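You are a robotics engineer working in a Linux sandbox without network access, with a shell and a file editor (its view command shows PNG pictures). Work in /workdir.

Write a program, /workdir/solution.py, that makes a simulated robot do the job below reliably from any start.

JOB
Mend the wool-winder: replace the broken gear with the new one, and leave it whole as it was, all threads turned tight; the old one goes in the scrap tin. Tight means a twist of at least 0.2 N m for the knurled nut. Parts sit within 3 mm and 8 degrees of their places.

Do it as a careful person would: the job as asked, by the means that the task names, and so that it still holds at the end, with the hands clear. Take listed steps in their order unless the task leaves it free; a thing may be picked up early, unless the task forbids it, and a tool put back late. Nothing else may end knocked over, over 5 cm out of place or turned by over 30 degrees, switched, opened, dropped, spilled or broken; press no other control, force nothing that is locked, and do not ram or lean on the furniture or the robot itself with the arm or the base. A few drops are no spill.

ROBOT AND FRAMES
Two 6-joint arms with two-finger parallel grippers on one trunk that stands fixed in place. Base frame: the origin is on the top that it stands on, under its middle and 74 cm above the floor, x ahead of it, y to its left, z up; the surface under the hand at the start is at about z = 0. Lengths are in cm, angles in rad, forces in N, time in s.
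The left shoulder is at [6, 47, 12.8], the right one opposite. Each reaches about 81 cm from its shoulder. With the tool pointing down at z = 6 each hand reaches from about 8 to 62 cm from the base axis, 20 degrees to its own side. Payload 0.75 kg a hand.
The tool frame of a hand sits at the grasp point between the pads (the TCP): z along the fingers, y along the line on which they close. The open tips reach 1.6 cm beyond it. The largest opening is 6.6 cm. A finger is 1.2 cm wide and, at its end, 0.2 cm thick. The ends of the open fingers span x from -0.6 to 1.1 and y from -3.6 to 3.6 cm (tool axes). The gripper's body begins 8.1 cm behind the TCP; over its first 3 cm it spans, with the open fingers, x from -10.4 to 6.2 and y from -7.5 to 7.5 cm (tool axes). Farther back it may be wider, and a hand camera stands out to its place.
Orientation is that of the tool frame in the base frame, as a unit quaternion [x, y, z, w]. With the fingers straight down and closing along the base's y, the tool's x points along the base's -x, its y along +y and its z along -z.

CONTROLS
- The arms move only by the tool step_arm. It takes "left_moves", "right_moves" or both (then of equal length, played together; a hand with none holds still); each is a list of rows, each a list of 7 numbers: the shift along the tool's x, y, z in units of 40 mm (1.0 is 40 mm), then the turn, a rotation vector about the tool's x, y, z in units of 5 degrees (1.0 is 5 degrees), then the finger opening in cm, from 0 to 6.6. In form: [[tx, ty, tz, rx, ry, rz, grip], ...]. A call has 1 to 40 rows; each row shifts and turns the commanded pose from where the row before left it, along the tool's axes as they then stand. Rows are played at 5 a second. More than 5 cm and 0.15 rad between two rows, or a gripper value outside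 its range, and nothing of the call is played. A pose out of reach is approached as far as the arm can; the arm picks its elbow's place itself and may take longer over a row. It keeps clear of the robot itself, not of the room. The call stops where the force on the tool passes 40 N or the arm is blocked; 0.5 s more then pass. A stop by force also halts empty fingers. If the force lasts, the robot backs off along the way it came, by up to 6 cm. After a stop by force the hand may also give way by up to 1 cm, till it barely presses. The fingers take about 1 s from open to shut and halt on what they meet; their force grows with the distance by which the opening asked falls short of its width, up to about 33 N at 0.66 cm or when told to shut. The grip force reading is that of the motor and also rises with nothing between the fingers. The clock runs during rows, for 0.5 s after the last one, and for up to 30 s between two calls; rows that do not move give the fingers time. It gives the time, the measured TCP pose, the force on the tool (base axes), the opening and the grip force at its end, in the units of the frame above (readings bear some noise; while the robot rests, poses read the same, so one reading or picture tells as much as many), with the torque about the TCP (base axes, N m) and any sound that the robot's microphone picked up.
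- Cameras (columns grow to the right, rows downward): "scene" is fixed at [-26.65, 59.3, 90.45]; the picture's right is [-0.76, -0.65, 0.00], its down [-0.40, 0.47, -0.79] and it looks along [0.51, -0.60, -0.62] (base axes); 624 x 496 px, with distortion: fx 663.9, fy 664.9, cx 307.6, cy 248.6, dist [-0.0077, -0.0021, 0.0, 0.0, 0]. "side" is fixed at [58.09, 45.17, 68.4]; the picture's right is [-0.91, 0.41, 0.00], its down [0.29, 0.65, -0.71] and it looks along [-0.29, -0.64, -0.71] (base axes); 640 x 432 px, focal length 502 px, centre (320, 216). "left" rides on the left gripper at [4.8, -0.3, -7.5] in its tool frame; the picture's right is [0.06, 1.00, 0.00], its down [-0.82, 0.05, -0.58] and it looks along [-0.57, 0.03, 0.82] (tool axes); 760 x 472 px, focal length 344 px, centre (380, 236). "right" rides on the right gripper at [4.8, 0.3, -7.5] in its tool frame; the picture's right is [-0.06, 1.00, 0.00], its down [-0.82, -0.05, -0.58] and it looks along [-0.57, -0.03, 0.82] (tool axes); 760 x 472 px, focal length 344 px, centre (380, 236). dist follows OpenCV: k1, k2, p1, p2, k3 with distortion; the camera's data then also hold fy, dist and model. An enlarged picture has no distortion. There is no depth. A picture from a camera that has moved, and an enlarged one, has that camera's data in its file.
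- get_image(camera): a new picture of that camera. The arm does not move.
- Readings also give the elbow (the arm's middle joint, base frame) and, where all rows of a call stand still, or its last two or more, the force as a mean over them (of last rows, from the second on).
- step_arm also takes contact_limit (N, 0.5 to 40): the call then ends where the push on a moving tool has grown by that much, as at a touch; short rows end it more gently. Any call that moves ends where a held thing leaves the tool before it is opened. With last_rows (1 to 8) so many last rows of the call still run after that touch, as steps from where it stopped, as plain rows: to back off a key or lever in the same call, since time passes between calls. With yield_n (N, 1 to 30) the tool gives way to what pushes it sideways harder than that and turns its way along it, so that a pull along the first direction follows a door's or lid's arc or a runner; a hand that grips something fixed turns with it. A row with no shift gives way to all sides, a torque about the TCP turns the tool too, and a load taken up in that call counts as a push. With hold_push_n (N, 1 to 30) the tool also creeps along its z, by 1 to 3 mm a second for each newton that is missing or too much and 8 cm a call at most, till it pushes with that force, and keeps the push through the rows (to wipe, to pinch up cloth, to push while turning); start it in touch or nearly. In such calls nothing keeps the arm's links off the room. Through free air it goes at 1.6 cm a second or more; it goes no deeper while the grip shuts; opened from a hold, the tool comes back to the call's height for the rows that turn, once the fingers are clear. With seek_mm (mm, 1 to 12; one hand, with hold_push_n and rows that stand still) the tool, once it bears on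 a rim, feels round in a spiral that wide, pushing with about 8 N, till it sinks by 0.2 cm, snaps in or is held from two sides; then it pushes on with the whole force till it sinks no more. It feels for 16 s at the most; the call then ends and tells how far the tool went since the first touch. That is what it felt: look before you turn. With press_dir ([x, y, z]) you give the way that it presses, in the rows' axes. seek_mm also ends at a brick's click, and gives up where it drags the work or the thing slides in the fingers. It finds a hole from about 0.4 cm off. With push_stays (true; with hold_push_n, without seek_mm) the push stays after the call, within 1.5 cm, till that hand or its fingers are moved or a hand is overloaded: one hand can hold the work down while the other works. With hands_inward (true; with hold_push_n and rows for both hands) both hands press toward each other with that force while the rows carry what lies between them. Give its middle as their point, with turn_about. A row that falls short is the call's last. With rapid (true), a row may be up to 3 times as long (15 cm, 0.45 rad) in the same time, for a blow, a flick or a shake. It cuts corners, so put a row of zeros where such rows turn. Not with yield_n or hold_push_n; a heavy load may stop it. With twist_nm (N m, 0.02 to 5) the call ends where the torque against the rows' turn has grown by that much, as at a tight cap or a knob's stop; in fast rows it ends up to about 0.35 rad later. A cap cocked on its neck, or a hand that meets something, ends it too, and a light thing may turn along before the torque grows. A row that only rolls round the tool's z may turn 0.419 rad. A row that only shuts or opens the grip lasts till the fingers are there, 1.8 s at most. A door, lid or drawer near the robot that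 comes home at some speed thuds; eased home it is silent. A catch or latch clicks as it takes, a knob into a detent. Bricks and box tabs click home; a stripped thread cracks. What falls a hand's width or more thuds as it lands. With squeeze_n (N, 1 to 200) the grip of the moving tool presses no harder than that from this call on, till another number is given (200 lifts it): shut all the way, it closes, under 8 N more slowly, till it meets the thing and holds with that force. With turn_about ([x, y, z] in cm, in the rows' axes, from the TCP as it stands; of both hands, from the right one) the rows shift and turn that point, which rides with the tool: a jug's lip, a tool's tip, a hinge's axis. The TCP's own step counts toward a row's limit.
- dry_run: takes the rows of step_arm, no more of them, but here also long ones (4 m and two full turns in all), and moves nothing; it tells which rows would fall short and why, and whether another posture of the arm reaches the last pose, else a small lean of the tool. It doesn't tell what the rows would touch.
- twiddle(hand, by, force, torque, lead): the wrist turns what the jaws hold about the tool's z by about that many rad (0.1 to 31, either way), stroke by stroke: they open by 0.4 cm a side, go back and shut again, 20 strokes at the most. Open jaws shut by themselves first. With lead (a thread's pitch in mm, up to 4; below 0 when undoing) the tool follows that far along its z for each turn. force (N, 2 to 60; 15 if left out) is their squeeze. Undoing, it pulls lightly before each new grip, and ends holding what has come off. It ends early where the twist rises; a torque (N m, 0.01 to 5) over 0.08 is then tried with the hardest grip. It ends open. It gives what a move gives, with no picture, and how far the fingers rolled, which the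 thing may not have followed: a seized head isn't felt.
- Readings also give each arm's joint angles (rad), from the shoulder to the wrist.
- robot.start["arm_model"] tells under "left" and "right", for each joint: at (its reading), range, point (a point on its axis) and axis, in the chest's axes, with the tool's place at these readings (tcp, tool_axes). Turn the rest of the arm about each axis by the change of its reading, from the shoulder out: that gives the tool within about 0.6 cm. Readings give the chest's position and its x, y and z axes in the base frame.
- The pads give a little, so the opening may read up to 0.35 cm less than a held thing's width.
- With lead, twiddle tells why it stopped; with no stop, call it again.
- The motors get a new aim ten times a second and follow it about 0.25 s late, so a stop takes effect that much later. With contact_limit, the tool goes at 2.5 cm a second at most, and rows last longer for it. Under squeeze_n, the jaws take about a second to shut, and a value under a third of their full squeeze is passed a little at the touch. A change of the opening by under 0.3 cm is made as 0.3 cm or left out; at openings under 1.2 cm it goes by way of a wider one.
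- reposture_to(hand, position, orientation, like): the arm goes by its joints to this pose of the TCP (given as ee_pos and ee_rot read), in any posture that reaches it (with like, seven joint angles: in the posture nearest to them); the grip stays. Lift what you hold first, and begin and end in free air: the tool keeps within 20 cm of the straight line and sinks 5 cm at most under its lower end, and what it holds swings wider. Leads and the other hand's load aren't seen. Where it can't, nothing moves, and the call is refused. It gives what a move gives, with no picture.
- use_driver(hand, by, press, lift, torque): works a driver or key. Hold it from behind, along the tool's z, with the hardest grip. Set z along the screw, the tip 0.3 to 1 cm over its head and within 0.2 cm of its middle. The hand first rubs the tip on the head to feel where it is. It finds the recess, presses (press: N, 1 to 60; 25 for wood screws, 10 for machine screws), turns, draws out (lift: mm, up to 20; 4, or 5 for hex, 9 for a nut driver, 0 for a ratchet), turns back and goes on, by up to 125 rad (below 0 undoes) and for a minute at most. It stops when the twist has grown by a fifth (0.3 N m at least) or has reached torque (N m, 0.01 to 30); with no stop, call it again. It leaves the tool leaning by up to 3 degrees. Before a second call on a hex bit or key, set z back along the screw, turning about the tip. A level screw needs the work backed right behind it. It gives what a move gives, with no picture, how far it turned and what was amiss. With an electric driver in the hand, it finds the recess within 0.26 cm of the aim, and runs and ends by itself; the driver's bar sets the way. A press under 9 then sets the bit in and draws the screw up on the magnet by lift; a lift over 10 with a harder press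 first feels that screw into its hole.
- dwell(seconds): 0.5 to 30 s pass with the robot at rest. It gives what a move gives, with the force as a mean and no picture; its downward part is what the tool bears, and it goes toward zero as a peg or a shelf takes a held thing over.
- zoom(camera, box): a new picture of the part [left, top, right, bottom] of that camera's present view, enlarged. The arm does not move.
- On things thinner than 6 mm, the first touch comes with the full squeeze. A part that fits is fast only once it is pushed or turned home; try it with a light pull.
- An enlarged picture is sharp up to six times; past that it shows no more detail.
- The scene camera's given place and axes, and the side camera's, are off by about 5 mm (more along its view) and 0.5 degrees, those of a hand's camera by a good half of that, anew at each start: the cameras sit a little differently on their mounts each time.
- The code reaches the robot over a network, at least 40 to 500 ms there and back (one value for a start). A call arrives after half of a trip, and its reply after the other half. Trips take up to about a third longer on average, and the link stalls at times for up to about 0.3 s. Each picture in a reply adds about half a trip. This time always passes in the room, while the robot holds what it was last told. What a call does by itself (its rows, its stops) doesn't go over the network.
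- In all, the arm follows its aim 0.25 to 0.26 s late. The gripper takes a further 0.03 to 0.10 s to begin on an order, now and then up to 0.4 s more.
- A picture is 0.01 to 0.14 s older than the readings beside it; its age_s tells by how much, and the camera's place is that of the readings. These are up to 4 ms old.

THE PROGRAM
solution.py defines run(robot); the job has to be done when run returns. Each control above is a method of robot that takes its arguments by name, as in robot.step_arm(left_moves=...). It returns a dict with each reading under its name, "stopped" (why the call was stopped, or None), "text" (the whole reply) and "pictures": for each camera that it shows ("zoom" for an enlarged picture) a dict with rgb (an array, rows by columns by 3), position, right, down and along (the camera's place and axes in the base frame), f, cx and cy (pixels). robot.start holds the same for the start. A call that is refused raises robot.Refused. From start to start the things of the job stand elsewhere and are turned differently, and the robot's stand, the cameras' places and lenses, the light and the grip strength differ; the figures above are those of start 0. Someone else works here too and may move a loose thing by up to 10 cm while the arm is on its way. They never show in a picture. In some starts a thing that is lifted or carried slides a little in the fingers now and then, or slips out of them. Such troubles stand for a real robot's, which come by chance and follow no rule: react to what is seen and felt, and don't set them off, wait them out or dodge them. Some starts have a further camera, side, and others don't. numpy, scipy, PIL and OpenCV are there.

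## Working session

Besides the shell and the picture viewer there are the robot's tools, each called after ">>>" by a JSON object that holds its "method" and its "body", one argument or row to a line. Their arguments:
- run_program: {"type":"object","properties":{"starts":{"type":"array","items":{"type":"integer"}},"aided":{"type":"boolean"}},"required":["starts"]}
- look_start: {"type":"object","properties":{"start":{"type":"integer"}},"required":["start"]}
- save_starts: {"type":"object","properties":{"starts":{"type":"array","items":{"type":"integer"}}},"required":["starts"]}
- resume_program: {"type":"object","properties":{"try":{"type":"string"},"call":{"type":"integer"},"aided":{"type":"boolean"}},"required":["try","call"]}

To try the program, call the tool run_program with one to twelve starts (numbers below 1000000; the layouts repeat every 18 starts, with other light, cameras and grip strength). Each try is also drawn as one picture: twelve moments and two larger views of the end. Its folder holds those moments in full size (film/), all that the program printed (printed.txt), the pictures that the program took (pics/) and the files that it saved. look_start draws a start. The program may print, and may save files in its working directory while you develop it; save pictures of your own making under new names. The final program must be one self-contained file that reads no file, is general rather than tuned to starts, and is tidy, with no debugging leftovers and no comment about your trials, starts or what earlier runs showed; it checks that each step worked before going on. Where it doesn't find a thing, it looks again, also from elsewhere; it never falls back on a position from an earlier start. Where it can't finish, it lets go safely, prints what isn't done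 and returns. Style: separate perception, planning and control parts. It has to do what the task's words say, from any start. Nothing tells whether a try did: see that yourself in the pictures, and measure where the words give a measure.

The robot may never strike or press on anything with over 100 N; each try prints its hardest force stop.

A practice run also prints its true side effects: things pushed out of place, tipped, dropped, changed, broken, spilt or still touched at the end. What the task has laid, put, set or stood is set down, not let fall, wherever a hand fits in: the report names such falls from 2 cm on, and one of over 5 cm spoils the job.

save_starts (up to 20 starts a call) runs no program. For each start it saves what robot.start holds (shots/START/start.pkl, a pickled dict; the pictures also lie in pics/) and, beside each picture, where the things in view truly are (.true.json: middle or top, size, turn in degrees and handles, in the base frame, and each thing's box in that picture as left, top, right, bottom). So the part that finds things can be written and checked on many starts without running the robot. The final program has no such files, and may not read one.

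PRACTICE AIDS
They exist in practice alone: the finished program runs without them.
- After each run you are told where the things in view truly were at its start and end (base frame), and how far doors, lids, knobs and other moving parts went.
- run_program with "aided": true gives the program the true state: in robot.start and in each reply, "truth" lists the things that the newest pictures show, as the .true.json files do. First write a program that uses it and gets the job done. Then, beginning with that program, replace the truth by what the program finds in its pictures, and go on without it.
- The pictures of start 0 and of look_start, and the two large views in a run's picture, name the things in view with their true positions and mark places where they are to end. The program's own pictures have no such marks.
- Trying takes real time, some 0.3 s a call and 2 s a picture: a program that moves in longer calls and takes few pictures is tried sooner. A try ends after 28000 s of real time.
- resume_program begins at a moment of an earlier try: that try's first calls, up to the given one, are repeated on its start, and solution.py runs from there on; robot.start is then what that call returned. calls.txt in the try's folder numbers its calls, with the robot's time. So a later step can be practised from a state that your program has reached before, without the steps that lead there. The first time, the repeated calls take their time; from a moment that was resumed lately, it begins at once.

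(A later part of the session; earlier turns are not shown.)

View /workdir/v/a.png

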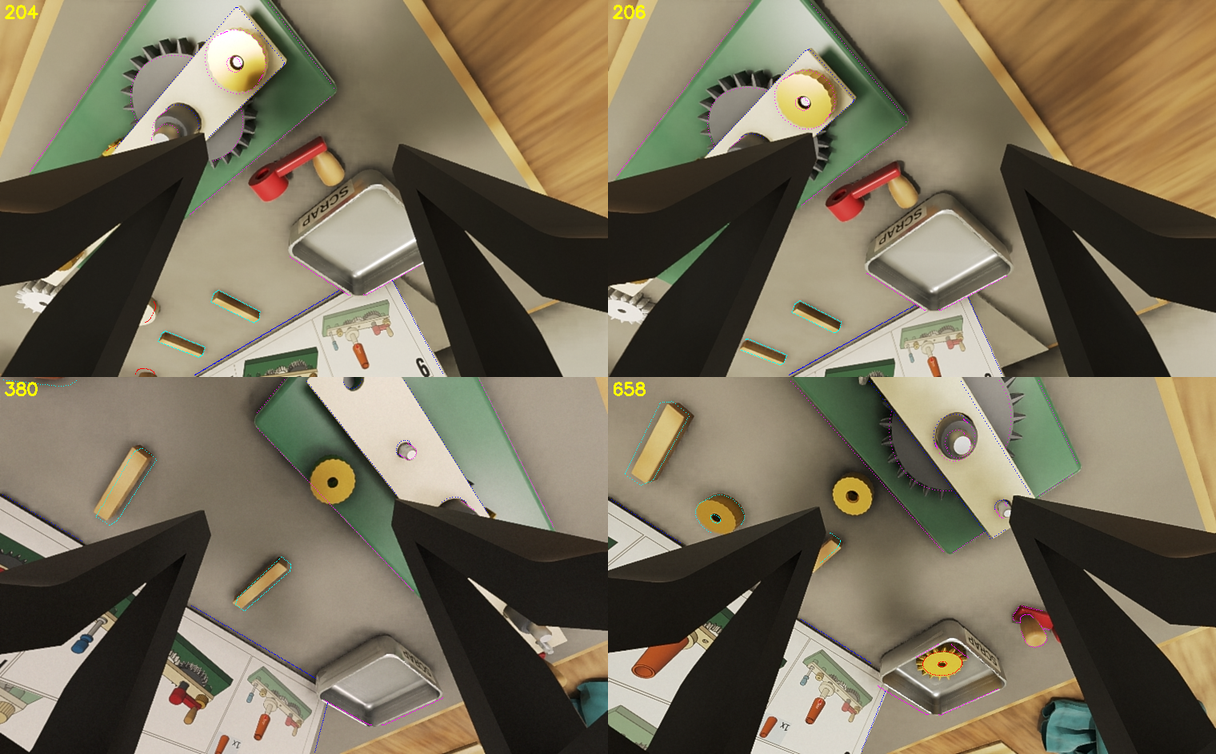

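```bash
cd /workdir; wc -l src/*.py dev/*.py; cat src/a_geom.py src/b_model.py
```

```text
   216 src/a_geom.py
   117 src/b_model.py
   267 src/c_view.py
    52 src/d_fingers.py
   246 src/e_bench.py
   128 src/g_chain.py
   293 src/h_plan.py
   259 src/i_arm.py
   264 src/j_skills.py
   133 src/z_job.py
    24 dev/e1.py
   121 dev/e2.py
    12 dev/e3.py
    19 dev/e4.py
    92 dev/ex.py
   128 dev/hooks.py
     1 dev/t.py
  2372 total
import copy
import functools
import itertools

import cv2
import numpy as np
from scipy.spatial import cKDTree
from scipy.spatial.transform import Rotation

# ======================================================================================
# Geometry: rigid frames and simple convex solids (lengths in cm, angles in rad)
# ======================================================================================

UP = np.array([0.0, 0.0, 1.0])


def unit(v):
    v = np.asarray(v, float)
    return v / np.maximum(np.linalg.norm(v, axis=-1, keepdims=True), 1e-12)


def rot(vector):
    return cv2.Rodrigues(np.array(vector, float))[0]


def rot_z(angle):
    return rot([0.0, 0.0, angle])


def rotvec(matrix):
    return Rotation.from_matrix(matrix).as_rotvec()


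def wrap(angle, period=2 * np.pi):
    return (angle + period / 2) % period - period / 2


def circle(count):
    return np.arange(count) * 2 * np.pi / count


class Pose:
    """A rigid frame: x_outer = R @ x_inner + p."""

    def __init__(self, p=(0.0, 0.0, 0.0), R=None):
        self.p = np.array(p, float)
        self.R = np.eye(3) if R is None else np.array(R, float)

    def __matmul__(self, other):
        return Pose(self.R @ other.p + self.p, self.R @ other.R)

    def __call__(self, points):
        return np.asarray(points, float) @ self.R.T + self.p

    def inv(self):
        return Pose(-self.R.T @ self.p, self.R.T)

    def shifted(self, shift):
        return Pose(self.p + shift, self.R)

    def turned(self, vector, pivot):
        turn = rot(vector)
        return Pose(pivot + turn @ (self.p - pivot), turn @ self.R)

    @property
    def yaw(self):
        return np.arctan2(self.R[1, 0] - self.R[0, 1], self.R[0, 0] + self.R[1, 1])

    @property
    def lean(self):
        return np.arccos(np.clip(self.R[2, 2], -1, 1))


def flat(x, y, z, yaw=0.0):
    return Pose([x, y, z], rot_z(yaw))


def rim_outline(eye, core, tangent, face_a, face_b, radius):
    """Where an edge between two faces, rounded by radius, forms the outline seen from eye."""
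    sight = core - eye
    keep = np.sum(face_a * sight, 1) * np.sum(face_b * sight, 1) < 0
    out = unit(np.cross(tangent, sight))
    out *= np.sign(np.sum(out * (face_a + face_b), 1))[:, None]
    return (core + radius * out)[keep], out[keep]


class Round:
    """An upright cylinder or cone. Solids without colour or edges hide things, but their outline is not used."""

    def __init__(self, colour, z0, z1, r0, r1=None, at=(0.0, 0.0), bevel=0.0, edges=True):
        self.colour, self.z0, self.z1, self.bevel, self.edges = colour, z0, z1, bevel, edges
        self.r0, self.r1 = r0, r0 if r1 is None else r1
        self.at = np.array([at[0], at[1], 0.0])
        self.slope = (self.r1 - self.r0) / (z1 - z0)

    def outline(self, eye, spacing):
        count = int(np.clip(2 * np.pi * max(self.r0, self.r1) / spacing, 24, 120))
        angle = circle(count)
        radial = np.c_[np.cos(angle), np.sin(angle), 0 * angle]
        tangent, side = np.cross(UP, radial), unit(radial - self.slope * UP)
        found = []
        for z, r, way in ((self.z0, self.r0, -1), (self.z1, self.r1, 1)):
            core = self.at + (r - self.bevel) * radial + (z - way * self.bevel) * UP
            found.append(rim_outline(eye, core, tangent, side, 0 * side + way * UP, self.bevel))
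        offset = eye - self.at
        ratio = (self.r0 + self.slope * (eye[2] - self.z0)) / max(np.hypot(*offset[:2]), 1e-6)
        heights = np.arange(self.z0 + spacing / 2 + self.bevel, self.z1 - self.bevel, spacing)
        if abs(ratio) < 1 and len(heights):
            for way in (-1, 1):
                a = np.arctan2(offset[1], offset[0]) + way * np.arccos(ratio)
                radial = np.array([np.cos(a), np.sin(a), 0.0])
                radii = self.r0 + self.slope * (heights - self.z0)
                points = self.at + np.outer(radii, radial) + np.outer(heights, UP)
                found.append((points, 0 * points + unit(radial - self.slope * UP)))
        return [np.vstack(part) for part in zip(*found)]

    def hit(self, eye, rays):
        """Distance along each ray to this solid, or infinity."""
        o = eye - self.at
        r_eye, r_ray = self.r0 + self.slope * (o[2] - self.z0), self.slope * rays[:, 2]
        a = rays[:, 0] ** 2 + rays[:, 1] ** 2 - r_ray ** 2
        b = rays[:, :2] @ o[:2] - r_eye * r_ray
        root = b * b - a * (o[:2] @ o[:2] - r_eye ** 2)
        with np.errstate(all="ignore"):
            t = (-b - np.sqrt(root)) / a
            z = o[2] + t * rays[:, 2]
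            best = np.where((z >= self.z0) & (z <= self.z1) & (t > 0), t, np.inf)
            for z, r in ((self.z0, self.r0), (self.z1, self.r1)):
                t = (z - o[2]) / rays[:, 2]
                inside = np.hypot(o[0] + t * rays[:, 0], o[1] + t * rays[:, 1]) <= r
                best = np.where(inside & (t > 0), np.minimum(best, t), best)
        return best

    def distance(self, points):
        x, y, z = (points - self.at).T
        out = np.hypot(x, y) - self.r0 - self.slope * (np.clip(z, self.z0, self.z1) - self.z0)
        beyond = np.maximum(self.z0 - z, z - self.z1)
        return np.hypot(np.maximum(out, 0), np.maximum(beyond, 0)) + np.minimum(np.maximum(out, beyond), 0)

    def skin(self):
        angle, z = np.meshgrid(circle(12), np.linspace(self.z0, self.z1, int(self.z1 - self.z0) + 2))
        r = self.r0 + self.slope * (z - self.z0)
        return self.at + np.stack([r * np.cos(angle), r * np.sin(angle), z], -1).reshape(-1, 3)


class Spot(Round):
    """A level disc on top of another solid, such as the mouth of a hole."""

    def __init__(self, colour, z, r, at=(0.0, 0.0), edges=True):
        super().__init__(colour, z, z + 0.004, r, at=at, edges=edges)


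class Block:
    """A box along the axes of its body."""

    def __init__(self, colour, low, high, bevel=0.0, edges=True):
        self.colour, self.bevel, self.edges = colour, bevel, edges
        self.low, self.high = np.array(low, float), np.array(high, float)

    def outline(self, eye, spacing):
        axes, ends = np.eye(3), (self.low + self.bevel, self.high - self.bevel)
        found = []
        for along in range(3):
            i, j = (along + 1) % 3, (along + 2) % 3
            steps = np.arange(ends[0][along] + spacing / 2, ends[1][along], spacing)
            for end_i in (0, 1):
                for end_j in (0, 1):
                    core = np.outer(steps, axes[along]) + ends[end_i][i] * axes[i] + ends[end_j][j] * axes[j]
                    found.append(rim_outline(eye, core, 0 * core + axes[along], 0 * core + (2 * end_i - 1) * axes[i],
                                             0 * core + (2 * end_j - 1) * axes[j], self.bevel))
        return [np.vstack(part) for part in zip(*found)]

    def hit(self, eye, rays):
        with np.errstate(all="ignore"):
            a, b = (self.low - eye) / rays, (self.high - eye) / rays
        enter, leave = np.minimum(a, b).max(1), np.maximum(a, b).min(1)
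        return np.where((enter <= leave) & (enter > 0), enter, np.inf)

    def distance(self, points):
        out = np.maximum(self.low - points, points - self.high)
        return np.linalg.norm(np.maximum(out, 0), axis=1) + np.minimum(out.max(1), 0)

    def skin(self):
        steps = [np.linspace(a, b, int((b - a) / 1.5) + 2) for a, b in zip(self.low, self.high)]
        points = np.stack(np.meshgrid(*steps), -1).reshape(-1, 3)
        return points[self.distance(points) > -1e-6]


class Body:
    """Solids that move together."""

    def __init__(self, solids, pose=None):
        self.solids, self.pose = list(solids), pose or Pose()
        self.bulk = [solid for solid in self.solids if not isinstance(solid, Spot)]
        self.points = np.vstack([solid.skin() for solid in self.bulk])
        self.middle = (self.points.min(0) + self.points.max(0)) / 2
        self.radius = np.linalg.norm(self.points - self.middle, axis=1).max()

    def at(self, pose):
        twin = copy.copy(self)
        twin.pose = pose
        return twin

    def skin(self):
        return self.pose(self.points)

    def distance(self, points):
        local = self.pose.inv()(points)
        return np.min([solid.distance(local) for solid in self.bulk], 0)

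    def nearest(self, points, limit):
        """The least distance of any of the points, or limit if that is less."""
        points = points[np.linalg.norm(points - self.pose(self.middle), axis=1) < self.radius + limit]
        return min(limit, self.distance(points).min()) if len(points) else limit


# ======================================================================================
# The things on the bench. The winder's frame has x along its base towards the yarn
# guide and z up from the table; each part's frame is at the foot of its own axis.
# ======================================================================================

BOARD_Z, BASE_TOP, GEAR_Z, GEAR_TOP, BRIDGE_TOP, HUB_TOP = 0.9, 2.5, 2.7, 3.9, 5.0, 6.7
NUT_X, LARGE_X, IDLER_X, SMALL_X, GUIDE_X, BRIDGE_X = (-12.0, 8.11), -7.11, -1.06, 3.19, 12.31, 0.1
NUT_FREE = 0.57          # how far above its seat a nut rests when it is off the thread
TIN_AT, TIN_FLOOR, HOLDER_AT = (-22.5, 0.5), 0.4, (19.5, 1.0)


class Teeth:
    """The ring of teeth round a gear's top face."""

    def __init__(self, count, x, z):
        self.count, self.centre = count, np.array([x, 0.0, z])
        self.root, self.tip = 0.15 * count - 0.37, 0.15 * count + 0.25
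        self.pitch = 2 * np.pi / count

    def solids(self, colour):
        x, _, z = self.centre
        return [Round("any", z - 1.2, z - 0.01, self.tip, at=(x, 0), edges=False), Spot(colour, z, self.root, (x, 0))]


IDLER_TEETH, LARGE_TEETH, SMALL_TEETH = Teeth(16, 0, 1.2), Teeth(24, LARGE_X, GEAR_TOP), Teeth(12, SMALL_X, GEAR_TOP)


def hub_solids(teeth):
    at = teeth.centre[:2]
    return [Round("slate", GEAR_TOP, HUB_TOP, 0.89, at=at, bevel=0.25), Round("steel", HUB_TOP, 7.5, 0.5, at=at),
            Round("steel", 7.5, 7.8, 0.5, 0.38, at=at)]


def base_solids():
    solids = [Block("green", (-14.5, -5.2, 1.5), (14.5, 5.2, BASE_TOP), bevel=0.45),
              Round("post", BASE_TOP, 4.2, 0.89, at=(GUIDE_X, 0)), Spot("hole", 4.2, 0.43, (GUIDE_X, 0)),
              Round("any", BASE_TOP, 4.9, 0.38, at=(IDLER_X, 0), edges=False)]
    for x in NUT_X:
        solids += [Round("post", BASE_TOP, 4.2, 0.79, at=(x, 0)), Round("steel", 4.2, 6.06, 0.3, at=(x, 0), bevel=0.1)]
    for teeth in (LARGE_TEETH, SMALL_TEETH):
        solids += teeth.solids("slate") + hub_solids(teeth)
    return solids


def tin_solids():
    solids = [Block(None, (-5, -5, 0), (5, 5, TIN_FLOOR))]
    for way in (-1, 1):
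        for order in (1, -1):
            for colour, half, z0, z1 in ((None, 5.0, 0.0, 2.7), ("steel", 3.9, 2.7, 2.8)):
                corners = np.sort([(way * 4.7, -half)[::order], (way * 5.0, half)[::order]], 0)
                solids.append(Block(colour, (*corners[0], z0), (*corners[1], z1)))
    return solids


BOARD = [Block("board", (-35.2, -25.2, BOARD_Z - 0.01), (35.2, 25.2, BOARD_Z)),
         Block("wood", (-36.0, -26.0, 0), (36.0, 26.0, BOARD_Z - 0.01), edges=False)]
RAILS = [Block("wood", (at - 0.5, -3.4, BOARD_Z), (at + 0.5, 2.6, BOARD_Z + 1)) for at in (-5, 7)]
LEAFLET = [Block("white", (-21.0, 0.0, -0.2), (21.0, 30.0, 0.0))]
LEAFLET_AT = Pose([0.0, 6.3, BOARD_Z], rot([1.08, 0.0, 0.0]))
HOLDER = [Round("wood", 0.0, 2.4, 1.3), Spot("hole", 2.4, 0.43)]
HOLDER_SEAT = 0.4


class Part(Body):
    """A part of the winder, with the measures for taking it and for putting it on its seat."""

    def __init__(self, name, solids, seat, entry, width, tips, top, clear=None, sides=24, pad=0.3, squeeze=200,
                 fit="loose", teeth=None, grips=None, most_pitch=0.6):
        super().__init__(solids)
        self.name, self.fit, self.teeth = name, fit, teeth
        self.seat = Pose([seat[0], 0.0, seat[1]])
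        self.entry = entry                # height above the seat at which it meets what it slides onto
        self.clear = clear or entry       # height above the seat at which it may move sideways
        self.rest = NUT_FREE if fit == "thread" else 0.0
        self.width, self.squeeze = width, squeeze
        self.tips, self.top = tips, top   # heights of the finger tips in the grip, and of what they pass on the way
        self.pad = pad                    # where its axis lies along the tool's x
        self.sides = sides                # the number of equal turns about its axis that leave it the same
        self.grips = circle(sides) if grips is None else grips    # the turns at which the fingers can take it
        self.most_pitch = most_pitch      # how far the tool may then lean
        self.fast = fit == "push"         # whether it has snapped onto its shaft
        self.place = "seat"               # or "board", "hand", "holder", "tin", or None while it is lost


def make_parts():
    def gear(name, colour):
        return Part(name, IDLER_TEETH.solids(colour) + [Spot("hole", 1.205, 0.43)], (IDLER_X, GEAR_Z), entry=2.2,
                    clear=5.2, width=5.25, tips=0.2, top=1.2, sides=16, squeeze=20, teeth=IDLER_TEETH,
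                    most_pitch=0.4)

    def nut(name, x):
        return Part(name, [Round("brass", 0, 1.29, 1.3), Spot("hole", 1.29, 0.32)], (x, BRIDGE_TOP), entry=1.06,
                    width=2.5, tips=0.25, top=1.3, pad=0.08, fit="thread", most_pitch=0.0)

    holes = [(IDLER_X, 0.47), (GUIDE_X, 0.45), (LARGE_X, 0.97), (SMALL_X, 0.97)] + [(x, 0.38) for x in NUT_X]
    bridge = [Block("cream", (-13.6, -1.6, 0), (13.6, 1.6, 0.8))]
    bridge += [Spot("hole", 0.8, r, (x - BRIDGE_X, 0)) for x, r in holes]
    guide = [Round("steel", 0, 2.0, 0.39), Round("steel", 2.0, 2.32, 0.78), Round("steel", 2.32, 5.97, 0.39),
             Round("blue", 5.97, 6.25, 0.9), Round("blue", 6.25, 7.0, 0.5, edges=False),
             Round("blue", 7.0, 8.6, 0.87, bevel=0.28)]
    crank = [Round("red", 0, 2.0, 1.28, bevel=0.28), Block("red", (-5.2, -0.78, 0), (0, 0.78, 0.8), bevel=0.16),
             Round("knob", 0.8, 2.15, 0.54, 0.89, at=(-4.4, 0)), Round("knob", 1.72, 3.6, 0.88, at=(-4.4, 0), bevel=0.43)]
    parts = [
        Part("cone", [Round("orange", 0, 6.97, 2.105, 1.56), Spot("hole", 6.97, 1.16)], (SMALL_X, 7.7), entry=3.0,
             width=3.55, tips=3.7, top=7.0, squeeze=15),
        Part("guide", guide, (GUIDE_X, 3.0), entry=2.0, width=1.65, tips=7.1, top=8.6),
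        Part("turntable", [Round("cream", 0, 1.0, 2.9), Round("cream", 1.0, 4.0, 1.05, bevel=0.3)], (SMALL_X, HUB_TOP),
             entry=1.15, width=2.05, tips=1.6, top=4.0, grips=circle(12), fit="push"),
        Part("crank", crank, (LARGE_X, HUB_TOP), entry=1.15, width=2.5, tips=0.25, top=2.0, sides=1,
             grips=np.add.outer(circle(2), [-0.3, 0.0, 0.3]).ravel(), fit="push"),
        nut("crank's nut", NUT_X[0]), nut("guide's nut", NUT_X[1]),
        Part("bridge", bridge, (BRIDGE_X, 4.2), entry=2.5, clear=3.7, width=3.15, tips=0.1, top=0.8, sides=1,
             grips=circle(2), most_pitch=0.4),
        gear("broken gear", "yellow"), gear("new gear", "white")]
    return {part.name: part for part in parts}
```

```bash
cd /workdir; cat src/c_view.py src/d_fingers.py
```

```text
# ======================================================================================
# Perception: pictures, and fitting solids to their outlines
# ======================================================================================

# Colours as (log brightness, log red/green, log blue/green) against the grey board,
# each with its spread.
COLOURS = {
    "board": ((0.0, 0.0, 0.0), (0.5, 0.10, 0.12)),
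    "green": ((-0.25, -0.40, -0.17), (0.55, 0.16, 0.14)),
    "post": ((-0.55, -0.50, -0.20), (0.60, 0.25, 0.18)),
    "cream": ((0.40, 0.0, -0.03), (0.35, 0.08, 0.13)),
    "white": ((0.55, -0.02, 0.08), (0.32, 0.08, 0.10)),
    "orange": ((-0.15, 0.62, -0.80), (0.50, 0.20, 0.35)),
    "red": ((-0.25, 1.15, 0.10), (0.50, 0.35, 0.25)),
    "blue": ((0.0, -0.52, 0.33), (0.50, 0.22, 0.16)),
    "brass": ((-0.10, 0.20, -0.85), (0.55, 0.14, 0.32)),
    "yellow": ((0.05, 0.12, -1.00), (0.45, 0.13, 0.35)),
    "wood": ((0.25, 0.16, -0.28), (0.45, 0.10, 0.20)),
    "knob": ((-0.45, 0.30, -0.34), (0.60, 0.18, 0.20)),
    "steel": ((0.35, 0.0, 0.03), (0.45, 0.13, 0.18)),
    "slate": ((-0.35, -0.03, 0.12), (0.55, 0.10, 0.14)),
    "hole": ((-0.9, 0.0, 0.0), (0.70, 0.50, 0.60)),
    "black": ((-1.3, 0.0, 0.03), (0.60, 0.20, 0.20)),
    "any": ((0.0, 0.0, 0.0), (0.90, 3.00, 3.00)),
}
COLOUR_INDEX = {name: i for i, name in enumerate(COLOURS)}
COLOUR_MEAN = np.array([c[0] for c in COLOURS.values()])
COLOUR_SPREAD = np.array([c[1] for c in COLOURS.values()])
BRIGHT_GREYS = [COLOUR_INDEX[name] for name in ("cream", "white", "steel")]
UNKNOWN = -1
NARROW, WIDE, WIDEST = (10, 6, 4, 2.7), (22, 14, 8, 5, 3.5, 2.7), (36, 26, 18, 12, 8, 5, 3.5, 2.7)


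def tone(rgb):
    rgb = rgb + 4.0
    return np.log(np.stack([rgb.mean(-1), rgb[..., 0] / rgb[..., 1], rgb[..., 2] / rgb[..., 1]], -1))


def board_tone(rgb):
    """The tone of the commonest dull grey in a picture."""
    tones = tone(cv2.resize(rgb, None, fx=0.2, fy=0.2, interpolation=cv2.INTER_AREA)).reshape(-1, 3)
    tones = tones[(tones[:, 0] > 4.1) & (np.abs(tones[:, 1] - 0.04) < 0.14) & (np.abs(tones[:, 2] + 0.13) < 0.2)]
    if len(tones) < 50:
        return np.array([4.8, 0.04, -0.13])
    centre = np.array([np.percentile(tones[:, 0], 35), *np.median(tones[:, 1:], 0)])
    for _ in range(4):
        weight = np.exp(-0.5 * np.sum(((tones - centre) / (0.15, 0.04, 0.05)) ** 2, 1)) + 1e-9
        centre = weight @ tones / weight.sum()
    return centre


class View:
    """One picture with its pinhole camera. The camera's axes are right, down and along."""

    def __init__(self, picture):
        self.rgb = np.asarray(picture["rgb"], np.float32)
        self.height, self.width = self.rgb.shape[:2]
        self.f = np.array([picture["f"], picture.get("fy", picture["f"])])
        self.centre = np.array([picture["cx"], picture["cy"]]) - 0.5
        u, _, vt = np.linalg.svd(np.c_[picture["right"], picture["down"], picture["along"]])
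        self.camera = Pose(picture["position"], u @ vt)
        self.grey = board_tone(self.rgb)
        self.hidden = np.zeros((self.height, self.width), bool)

    def local(self, points):
        return (points - self.camera.p) @ self.camera.R

    def pixels(self, points):
        seen = self.local(points)
        return seen[..., :2] / np.maximum(seen[..., 2:], 1e-3) * self.f + self.centre

    def rays(self, pixels):
        return unit(np.c_[(pixels - self.centre) / self.f, np.ones(len(pixels))]) @ self.camera.R.T

    def sample(self, pixels):
        pixels = np.asarray(pixels, np.float32)
        return cv2.remap(self.rgb, pixels[..., 0], pixels[..., 1], cv2.INTER_LINEAR, borderMode=cv2.BORDER_REPLICATE)

    def cells(self, pixels):
        """The rows and columns of pixels, held within the picture."""
        return (np.clip(pixels[..., 1] + 0.5, 0, self.height - 1).astype(int),
                np.clip(pixels[..., 0] + 0.5, 0, self.width - 1).astype(int))

    def sees(self, pixels, margin=3):
        inside = np.all((pixels >= margin) & (pixels < (self.width - margin, self.height - margin)), -1)
        return inside & ~self.hidden[self.cells(pixels)]

    def misfit(self, rgb, colour):
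        """Squared distance, in spreads, between pixel values and colours of the table above."""
        return np.sum(((tone(rgb) - self.grey - COLOUR_MEAN[colour]) / COLOUR_SPREAD[colour]) ** 2, -1)

    def likeness(self, colour):
        """For each pixel, how much it looks like a colour, from 0 to 1."""
        if colour not in BRIGHT_GREYS:
            return np.exp(-self.misfit(self.rgb, colour) / 6)
        tones = tone(self.rgb) - self.grey
        hue = np.sum(((tones - COLOUR_MEAN[colour]) / COLOUR_SPREAD[colour])[..., 1:] ** 2, -1)
        return np.clip(0.3 + 1.4 * tones[..., 0], 0, 1) * np.exp(-hue / 8)


def cast(bodies, eye, rays, skip=None):
    """Distance and colour of the first solid along each ray."""
    depth, colour = np.full(len(rays), np.inf), np.full(len(rays), COLOUR_INDEX["board"])
    for body in bodies:
        near = np.flatnonzero(np.linalg.norm(np.cross(rays, body.pose(body.middle) - eye), axis=1) < body.radius + 0.3)
        origin, local = body.pose.inv()(eye), rays[near] @ body.pose.R
        for solid in body.solids if len(near) else ():
            t = solid.hit(origin, local)
            if skip is not None:
                t[skip[near] == id(solid)] = np.inf
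            first = t < depth[near]
            depth[near[first]], colour[near[first]] = t[first], COLOUR_INDEX.get(solid.colour, UNKNOWN)
    return depth, colour


def outline(eye, bodies, others, spacing):
    """Points of the bodies' outlines that can be seen from eye, the way out there, and the colours on both sides."""
    found = []
    for body in bodies:
        for solid in body.solids:
            if solid.edges and solid.colour:
                points, out = solid.outline(body.pose.inv()(eye), spacing)
                found.append((body.pose(points), out @ body.pose.R.T, np.full(len(out), id(solid)),
                              np.full(len(out), COLOUR_INDEX[solid.colour])))
    points, out, owner, inner = (np.concatenate(column) for column in zip(*found))
    reach = np.linalg.norm(points - eye, axis=1)
    aside = out * np.minimum(reach, 40)[:, None]
    rays = unit(np.vstack([points - 0.002 * aside, points + 0.005 * aside]) - eye)
    depth, colour = (a.reshape(2, -1) for a in cast(bodies + others, eye, rays, np.tile(owner, 2)))
    keep = (depth[0] > reach - 0.15) & (depth[1] > reach - 0.4) & (colour[1] != inner) & (colour[1] != UNKNOWN)
    return points[keep], out[keep], inner[keep], colour[1][keep]


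def find_edges(view, pixels, normal, inner, outer, reach):
    """For each outline point, the offset along its normal of the likeliest edge, and a weight."""
    step = 0.5 if reach <= 8 else 1.0
    side, span = int(2.5 / step), int(1 / step)
    offsets = np.arange(-int(reach / step) - side - 1, int(reach / step) + side + 2) * step
    line = pixels[:, None] + offsets[None, :, None] * normal[:, None]
    across = normal[:, None, ::-1] * (1, -1)
    profile = sum(view.sample(line + k * across) for k in (-1.2, 0, 1.2)) / 3
    index = np.arange(side, len(offsets) - side)
    change = (profile[:, index + span] - profile[:, index - span]) / np.exp(view.grey[0])
    shade = change.mean(-1, keepdims=True)
    strength = np.sqrt(shade[..., 0] ** 2 + 3 * np.sum((change - shade) ** 2, -1))
    misfit = view.misfit(profile[:, index - side], inner[:, None])
    misfit = misfit + 0.5 * np.minimum(view.misfit(profile[:, index + side], outer[:, None]), 9)
    score = strength / (strength + 0.25) * np.exp(-misfit / 6 - 0.5 * (offsets[index] / reach) ** 2)
    score = (score * view.sees(line[:, index], 2))[:, 1:-1]
    middle = strength[:, 1:-1]
    score *= (middle >= strength[:, :-2]) & (middle > strength[:, 2:]) & (middle > 0.06)
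    best, rows = score.argmax(1), np.arange(len(pixels))
    a, b, c = (strength[rows, best + k] for k in range(3))
    offset = offsets[index[best + 1]] + step * np.clip(0.5 * (a - c) / np.minimum(a - 2 * b + c, -1e-9), -1, 1)
    return offset, np.clip(score[rows, best] / 0.3, 0, 1) * (score[rows, best] > 0.05)


class Fit:
    """A motion of some bodies, with the share and the number of their outline points that then lie on edges."""

    def __init__(self, motion=None, share=0.0, count=0):
        self.motion, self.share, self.count = motion or Pose(), share, count

    @property
    def quality(self):
        return self.share * self.count / (self.count + 8)


def moved(bodies, motion):
    return [body.at(motion @ body.pose) for body in bodies]


def fit_outline(view, bodies, others, slack, pivot, reaches=NARROW, spacing=0.2, behind=None):
    """Move bodies from their expected poses until their outlines lie on the picture's edges.

    slack gives how far they are likely to be shifted along x, y, z and turned about these axes through pivot.
    """
    state, prior = np.zeros(6), np.diag(1 / np.square(slack))
    motion, result = Pose(), Fit()
    for reach in reaches:
        points, out, inner, outer = outline(view.camera.p, moved(bodies, motion), others, spacing)
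        keep = view.sees(view.pixels(points))
        if keep.sum() < 8:
            return Fit()
        points, out, inner = points[keep], out[keep], inner[keep]
        outer = np.full(len(inner), COLOUR_INDEX[behind]) if behind else outer[keep]
        sight, pixels = points - view.camera.p, view.pixels(points)
        normal = unit((np.cross(np.cross(sight, out), sight) @ view.camera.R)[:, :2] / view.f)
        offset, weight = find_edges(view, pixels, normal, inner, outer, reach)
        target, points = np.sum(pixels * normal, 1) + offset, motion.inv()(points)
        for scale in (reach, reach / 2, reach / 3, max(reach / 5, 0.7)):
            seen = view.local(motion(points))
            error = target - np.sum(view.pixels(motion(points)) * normal, 1)
            pull = normal * view.f / seen[:, 2:]
            pull = np.c_[pull, -np.sum(pull * seen[:, :2], 1) / seen[:, 2]] @ view.camera.R.T
            jacobian = np.c_[pull, np.cross((points - pivot) @ motion.R.T, pull)]
            w = 0.25 * weight / (1 + (error / scale) ** 2) ** 2 / max(scale, 1.0) ** 2
            state += np.linalg.solve(jacobian.T @ (jacobian * w[:, None]) + prior,
                                     jacobian.T @ (w * error) - prior @ state)
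            motion = Pose().turned(state[3:], pivot).shifted(state[:3])
        agree = (weight > 0) & (np.abs(error) < 1.2 + 8 / np.maximum(seen[:, 2], 8))
        result = Fit(motion, agree.mean(), int(agree.sum()))
    return result


def sweep(view, bodies, others, radius, turns, step):
    """Level motions within radius that lay the bodies on patches of their own colours, the best first."""
    centre, eye = bodies[0].pose.p, view.camera.p
    line = np.arange(-int(radius / step), int(radius / step) + 1) * step
    shifts = np.stack(np.meshgrid(line, line, [0.0]), -1).reshape(-1, 3)
    shifts = shifts[np.linalg.norm(shifts, axis=1) <= radius]
    coarse = np.stack(np.meshgrid(np.arange(2, view.width, 4), np.arange(2, view.height, 4)), -1)
    covered = np.isfinite(cast(others, eye, view.rays(coarse.reshape(-1, 2)))[0]).reshape(coarse.shape[:2])
    free = ~view.hidden & (cv2.resize(covered.astype(np.float32), (view.width, view.height)) == 0)
    free[[0, -1]] = free[:, [0, -1]] = False
    blur, maps, found = 0.4 * step * view.f[0] / np.linalg.norm(centre - eye), {}, []
    for turn in turns:
        spin = Pose().turned(turn * UP, centre)
        points, out, inner, _ = outline(eye, moved(bodies, spin), [], 0.25)
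        score, chosen = np.zeros(len(shifts)), np.linspace(0, len(points) - 1, min(len(points), 100)).astype(int)
        for colour in set(inner[chosen]):
            if colour not in maps:
                maps[colour] = cv2.GaussianBlur(view.likeness(colour), (0, 0), blur)
            k = chosen[inner[chosen] == colour]
            inside, outside = (view.cells(view.pixels((points[k] + way * step * out[k])[:, None] + shifts))
                               for way in (-0.45, 1.0))
            score += np.sum((maps[colour][inside] - maps[colour][outside]) * (free[inside] & free[outside]), 0)
        for _ in range(4):
            best = score.argmax()
            found.append((score[best] / len(chosen), spin.shifted(shifts[best])))
            score[np.linalg.norm(shifts - shifts[best], axis=1) < 3 * step] = -1
    return [motion for _, motion in sorted(found, key=lambda f: -f[0])]


def search(view, bodies, others, radius, turns, step, slack):
    """The best fit of bodies anywhere within radius of their poses, turned by one of turns."""
    size = view.f[0] / np.linalg.norm(bodies[0].pose.p - view.camera.p)
    reaches = [reach for reach in WIDE if reach < max(2.2 * step * size, 6)]

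    def fit_from(motion):
        fit = fit_outline(view, moved(bodies, motion), others, slack, motion(bodies[0].pose.p), reaches, step / 3)
        return Fit(fit.motion @ motion, fit.share, fit.count)

    best = max(map(fit_from, sweep(view, bodies, others, radius, turns, step)[:5]), key=lambda fit: fit.quality)
    around = [best.motion.shifted(2 * step * rot_z(angle)[:, 0]) for angle in circle(6)] * int(0.2 < best.quality < 0.85)
    return max([best, *map(fit_from, around)], key=lambda fit: fit.quality)


def tooth_phase(view, pose, teeth, others):
    """How far a gear's teeth are turned from the x axis of pose, and how clearly their bright ridges stand out."""
    steps = 16
    angle, radius = np.meshgrid(np.arange(teeth.count * steps) * teeth.pitch / steps,
                                teeth.root + np.array([0.12, 0.22, 0.32]))
    points = pose(teeth.centre + np.stack([radius * np.cos(angle), radius * np.sin(angle), 0 * angle], -1))
    pixels, sight = view.pixels(points), points[1] - view.camera.p
    seen = view.sees(pixels).all(0) & (cast(others, view.camera.p, unit(sight))[0] > np.linalg.norm(sight, axis=1) - 0.3)
    whole = seen.reshape(teeth.count, steps).all(1)
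    if whole.sum() < 4:
        return 0.0, 0.0
    red = np.log(view.sample(pixels)[..., 0] + 20).mean(0).reshape(teeth.count, steps)[whole]
    comb = sum(np.roll(red.mean(0), k) for k in (-1, 0, 0, 1)) / 4
    peak = comb.argmax()
    a, b, c = comb[np.arange(peak - 1, peak + 2) % steps]
    phase = (peak + 0.5 * (a - c) / min(a - 2 * b + c, -1e-9)) * teeth.pitch / steps
    return wrap(phase, teeth.pitch), b - comb.mean()


class Finger:
    """The outline of one finger in the tool's frame; way is the side of the tool's y that it is on."""

    colour, edges = "black", True

    def __init__(self, gap, way):
        def point(x, y, z):
            return np.array([x, way * (gap / 2 + y), z])

        self.way = way
        self.ridge = point(0.874, 0.242, 1.6), point(1.804, 2.216, -3.0)
        self.end = point(0.874, 0.0, 1.6), point(-0.094, 0.0, 1.6)
        self.heel = point(-0.094, 0.0, 1.6), point(-2.136, 0.567, -4.0)
        self.rest = [point(-3.2, 0.86, -7.0), point(0.0, 9.0, -7.0), point(3.07, 9.0, -5.0), point(3.07, 1.6, -5.0),
                     point(1.804, 2.216, -3.0)]

    def skin(self):
        """The corners of the patch that the finger hides from the hand's camera."""
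        return np.array([self.ridge[0], self.end[0], self.heel[0], *self.rest])

    def outline(self, eye, spacing):
        points, out = [], []
        for (a, b), first, last, count, way in ((self.ridge, 0.05, 0.6, 30, (1, self.way, 0)),
                                                (self.end, 0.2, 0.85, 10, (0, -self.way, 0)),
                                                (self.heel, 0.04, 0.85, 36, (0, -self.way, 0))):
            line = a + np.outer(np.linspace(first, last, count), b - a)
            normal = unit(np.cross(b - a, line - eye))
            points.append(line)
            out.append(normal * np.sign(normal @ way)[:, None])
        return np.vstack(points), np.vstack(out)

    def hit(self, eye, rays):
        return np.full(len(rays), np.inf)


def find_mount(view, nominal, gap):
    """Where the camera truly sits in the tool's frame, from the outline of the open fingers."""
    view.camera = nominal
    fingers, slack = [Body([Finger(gap, -1), Finger(gap, 1)])], (0.3, 0.2, 0.45, 0.004, 0.004, 0.004)
    fits = [fit_outline(view, fingers, [], slack, nominal.p, (reach, 16, 10, 6, 3, 2), behind="any")
            for reach in (30, 18, 45)]
    best = max(fits, key=lambda fit: fit.share)
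    return best.motion.inv() @ nominal, best.share


def hide_fingers(view, tool, gap):
    mask = np.zeros(view.hidden.shape, np.uint8)
    for way in (-1, 1):
        cv2.fillPoly(mask, [np.round(view.pixels(tool(Finger(gap, way).skin()))).astype(np.int32)], 1)
    view.hidden = cv2.dilate(mask, np.ones((9, 9), np.uint8)) > 0
```

```bash
cd /workdir; cat src/e_bench.py
```

```text
# ======================================================================================
# Perception: keeping track of the things on the bench
# ======================================================================================

class Trouble(Exception):
    """A step went wrong in a way that another attempt may put right."""


class Lost(Trouble):
    """A thing has to be looked for."""

    def __init__(self, thing):
        super().__init__("a thing is not where it was")
        self.thing = thing


def level(motion, about):
    """The part of a motion that shifts a point sideways and turns about the vertical."""
    return Pose().turned(motion.yaw * UP, about).shifted((motion(about) - about) * (1, 1, 0))


class Bench:
    """Where everything is believed to be."""

    def __init__(self):
        self.base = Body(base_solids(), flat(35, 0, 0))
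        self.board = Body(BOARD, flat(45, 0, 0, -np.pi / 2))
        self.rails = Body(RAILS, self.board.pose)
        self.leaflet = Body(LEAFLET, self.board.pose @ LEAFLET_AT)
        self.holder = Body(HOLDER, self.board.pose @ flat(*HOLDER_AT, BOARD_Z))
        self.tin = Body(tin_solids(), self.board.pose @ flat(*TIN_AT, BOARD_Z))
        self.parts = make_parts()
        for part in self.parts.values():
            part.pose = self.base.pose @ part.seat
        self.parts["new gear"].place = None
        self.mesh_votes = 0j
        self.reserved = {}                # for some parts, the room on the board that is kept for them

    def winder(self):
        return [self.base] + [part for part in self.parts.values() if part.place == "seat"]

    def things(self, *but):
        parts = [part for part in self.parts.values() if part.place not in (None, "hand")]
        return [t for t in [self.base, self.rails, self.leaflet, self.holder, self.tin] + parts if t not in but]

    def move(self, bodies, motion):
        for body in bodies:
            body.pose = motion @ body.pose

    def height(self, part):
        """How far a part is above its seat."""
        return part.pose.p[2] - part.seat.p[2]

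    def is_home(self, part):
        return part.fast if part.fit == "push" else self.height(part) < part.rest + 0.3

    def socket(self, part, rise):
        """The seat, holder or tin that a part is in, or at most rise above; otherwise None."""
        sockets = [("seat", self.base.pose(part.seat.p), 0.8, part.entry)]
        sockets += [("holder", self.holder.pose(HOLDER_SEAT * UP), 0.8, 2.0)] * (part.name == "guide")
        sockets += [("tin", self.tin.pose(TIN_FLOOR * UP), 3.0, 1.0)] * (part.name == "broken gear")
        for place, foot, radius, depth in sockets:
            if np.linalg.norm((part.pose.p - foot)[:2]) < radius and part.pose.p[2] < foot[2] + depth + rise:
                return place
        return None

    def mesh(self):
        """The turn, in the winder's frame, at which the idler's teeth fit between those of its neighbours."""
        return np.angle(self.mesh_votes) / IDLER_TEETH.count


class Eyes:
    """Updates the bench, and each arm's idea of where it is, from pictures."""

    def __init__(self, link, arms, bench):
        self.link, self.arms, self.bench = link, arms, bench

    def fixed_views(self):
        for camera in ("scene", "side"):
            if camera in self.link.robot.start["pictures"]:
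                yield View(self.link.call("get_image", camera=camera)["pictures"][camera])

    def survey(self):
        """Find the winder and the board with a fixed camera, and get a first idea of where the new gear lies."""
        bench, gear, slack = self.bench, self.bench.parts["new gear"], (1.5, 1.5, 0.01, 0.002, 0.002, 0.1)
        board = [bench.board, bench.rails, bench.leaflet, bench.holder]
        for view in self.fixed_views():
            fit = search(view, bench.winder(), [], 35, circle(36), 1.0, slack)
            if fit.quality < 0.45:
                continue
            bench.move(bench.winder(), fit.motion)
            fit = search(view, board, bench.winder(), 30, np.radians(np.arange(-45, 46, 3)), 1.5, slack)
            if fit.quality < 0.3:
                continue
            bench.move(board + [bench.tin], fit.motion)
            gear.pose = bench.board.pose @ flat(0, -12, BOARD_Z)
            bench.move([gear], search(view, [gear], bench.things(), 40, [0.0], 0.6, slack).motion)
            return
        raise Trouble("no fixed camera shows the winder on its board")

    def look(self, arm):
        """A picture from a hand's camera. What the hand holds is measured in it."""
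        view = arm.look()
        view.screens = [hand_at(other.pose, other.gap) for other in self.arms if other is not arm]
        if arm.load:
            self.measure_load(arm, view)
            view.screens.append(arm.load.at(view.tool @ arm.hold))
        return view

    def measure_load(self, arm, view):
        """See how a part lies in the fingers. It may have slid in them, or have pivoted between their tips."""
        part, in_tool = arm.load, copy.copy(view)
        in_tool.camera = arm.mount

        def fit_from(hold, slack, reaches):
            fit = fit_outline(in_tool, [part.at(hold)], [], slack, PINCH, reaches, behind="any")
            return fit.quality, fit.motion @ hold

        quality, hold = fit_from(arm.first_hold, (0.25, 0.25, 0.25, 0.015, 0.03, 0.04), NARROW)
        for tilt, drop in ((0, 0), (0.1, 0), (-0.1, 0), (0, 0.7), (0.25, 0), (-0.25, 0), (0.45, 0), (-0.45, 0)):
            if quality > 0.75:
                break
            guess = arm.first_hold.turned([0, tilt, 0], PINCH).shifted([0, 0, drop])
            again = fit_from(guess, (0.5, 0.3, 0.6, 0.03, 0.08, 0.1), WIDE)
            if again[0] > quality + 0.08:
                quality, hold = again
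        if quality < 0.3:
            raise Trouble(f"the {part.name} does not lie in the hand as it should")
        if np.linalg.norm(hold.p - arm.first_hold.p) > 0.4:
            arm.first_hold = hold
        part.pose = view.tool @ hold
        self.find_teeth(view, part, [])
        arm.hold = view.tool.inv() @ part.pose

    def find_teeth(self, view, part, others):
        if part.teeth:
            phase, clarity = tooth_phase(view, part.pose, part.teeth, others)
            if clarity > 0.03:
                part.pose = part.pose @ flat(0, 0, 0, phase)

    def fix(self, arm, view):
        """Correct the arm's idea of its pose by where the picture shows the winder, unless that has slid."""
        bench, winder = self.bench, self.bench.winder()
        others, pivot, doubt = bench.things(*winder) + view.screens, view.tool(PINCH), arm.doubt()
        slack = np.repeat([doubt, doubt / 30], 3)
        fit = fit_outline(view, winder, others, slack, pivot, NARROW if doubt < 0.3 else WIDE)
        for rock in (0.03, -0.03) if fit.count < 200 and fit.share < 0.9 else ():
            start = fit.motion @ Pose().turned(rock * bench.base.pose.R[:, 0], bench.base.pose(BASE_TOP * UP))
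            again = fit_outline(view, moved(winder, start), others, slack, pivot, NARROW)
            again.motion = again.motion @ start
            fit = again if again.quality > fit.quality + 0.1 else fit
        if fit.share < 0.85:
            again = fit_outline(view, winder, others, np.maximum(slack, (1, 1, 0.4, 0.015, 0.015, 0.06)), pivot, WIDEST)
            fit = again if again.quality > fit.quality + 0.03 else fit
        if fit.share < 0.7:
            again = search(view, winder, others, 12, np.radians(np.arange(-24, 25, 6)), 0.6, (1, 1, 1, 0.06, 0.06, 0.1))
            fit = again if again.quality > fit.quality + 0.05 else fit
        if fit.quality < 0.4 or fit.count < 40:
            raise Trouble("the winder is not to be seen")
        if arm.fixed_at and (fit.motion.lean > 0.07 or abs(fit.motion(pivot)[2] - pivot[2]) > 1.2):
            raise Trouble("the winder does not stand as it should")
        shift = level(fit.motion, pivot)
        slid = max(np.linalg.norm(shift(pivot) - pivot), 20 * abs(shift.yaw))
        if slid < 0.2 + 1.5 * doubt:
            shift, slid = Pose(), 0.0
        bench.move(winder, shift)
        arm.correct(view, shift @ fit.motion.inv(), sure=fit.share > 0.82 and fit.count > 200)
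        if slid > 3:
            raise Trouble("the winder has moved")
        if bench.parts["bridge"].place == "seat":
            self.allow_for_play(arm, view)

    def allow_for_play(self, arm, view):
        """The bridge may sit a little off its middle, so the rest of the winder and the bridge are fitted apart."""
        bench, bridge, pivot = self.bench, self.bench.parts["bridge"], view.tool(PINCH)
        rest = [body for body in bench.winder() if body is not bridge]
        fit = fit_outline(view, rest, bench.things(*rest) + view.screens, (0.08, 0.08, 0.04, 0.002, 0.002, 0.005), pivot,
                          NARROW[1:])
        if fit.quality > 0.5:
            arm.correct(view, fit.motion.inv(), sure=False)
        centred = bridge.at(bench.base.pose @ bridge.seat.shifted(bench.height(bridge) * UP))
        fit = fit_outline(view, [centred], bench.things(bridge) + view.screens, (0.08, 0.08, 0.01, 0.001, 0.001, 0.005),
                          centred.pose.p, NARROW[1:])
        if fit.quality > 0.7:
            bridge.pose = level(fit.motion, centred.pose.p) @ centred.pose

    def locate(self, view, thing, radius=11, least=0.45):
        """Find a thing that stands free, at its expected pose or within radius of it."""
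        others, slack = self.bench.things(thing) + view.screens, (0.6, 0.6, 0.3, 0.01, 0.01, 0.05)
        fit = fit_outline(view, [thing], others, slack, thing.pose.p, NARROW)
        if fit.quality < 0.7:
            turns = [0.0] if getattr(thing, "sides", 1) > 1 or thing is self.bench.holder else circle(36)
            again = search(view, [thing], others, radius, turns, 0.5, slack)
            fit = again if again.quality > fit.quality + 0.05 else fit
        if fit.quality < 0.8 and getattr(thing, "teeth", None):
            found = thing.at(fit.motion @ thing.pose)
            again = fit_outline(view, [found], others, (0.4, 0.4, 0.4, 0.15, 0.15, 0.01), found.pose.p, NARROW)
            again.motion = again.motion @ fit.motion
            fit = again if again.quality > fit.quality + 0.1 else fit
        if fit.quality < least:
            return False
        thing.pose = fit.motion @ thing.pose
        if isinstance(thing, Part):
            self.find_teeth(view, thing, others)
        return True

    def locate_on_seat(self, view, part):
        """Measure how high a part is on its seat, and how it is turned."""
        bench, others, best = self.bench, self.bench.things(part) + view.screens, Fit()
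        for height in (bench.height(part), 0.0, 0.6, 1.2, 2.0):
            guess = part.at(flat(*bench.base.pose(part.seat.p + height * UP), part.pose.yaw))
            fit = fit_outline(view, [guess], others, (0.07, 0.07, 0.3, 0.005, 0.005, 0.1), guess.pose.p, NARROW)
            if fit.quality > best.quality + 0.05:
                best, pose = fit, fit.motion @ guess.pose
            if best.quality > 0.7:
                break
        if best.quality < 0.4:
            return False
        part.pose = pose
        self.find_teeth(view, part, others)
        return True

    def read_mesh(self, view):
        bench = self.bench
        bench.mesh_votes /= 2
        for teeth in (LARGE_TEETH, SMALL_TEETH):
            others = bench.things(bench.base) + view.screens + [Body(hub_solids(teeth), bench.base.pose)]
            phase, clarity = tooth_phase(view, bench.base.pose, teeth, others)
            bench.mesh_votes -= clarity * np.exp(-1j * teeth.count * phase)

    def watch(self, arm, thing):
        """Look at a thing that the hand is close to. It is trouble if it is far from where it was expected."""
        view, before = self.look(arm), thing.pose
        if thing in self.bench.winder():
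            self.fix(arm, view)
            if arm.load and arm.load.teeth:
                self.read_mesh(view)
            if thing is not self.bench.base and not self.locate_on_seat(view, thing):
                raise Trouble(f"the {thing.name} is not to be seen on its seat")
        elif not self.locate(view, thing):
            raise Lost(thing)
        elif np.linalg.norm(thing.pose.p - before.p) > 3 or (getattr(thing, "sides", 2) == 1
                                                             and abs(wrap(thing.pose.yaw - before.yaw)) > 0.2):
            raise Trouble("a thing has been moved")
```

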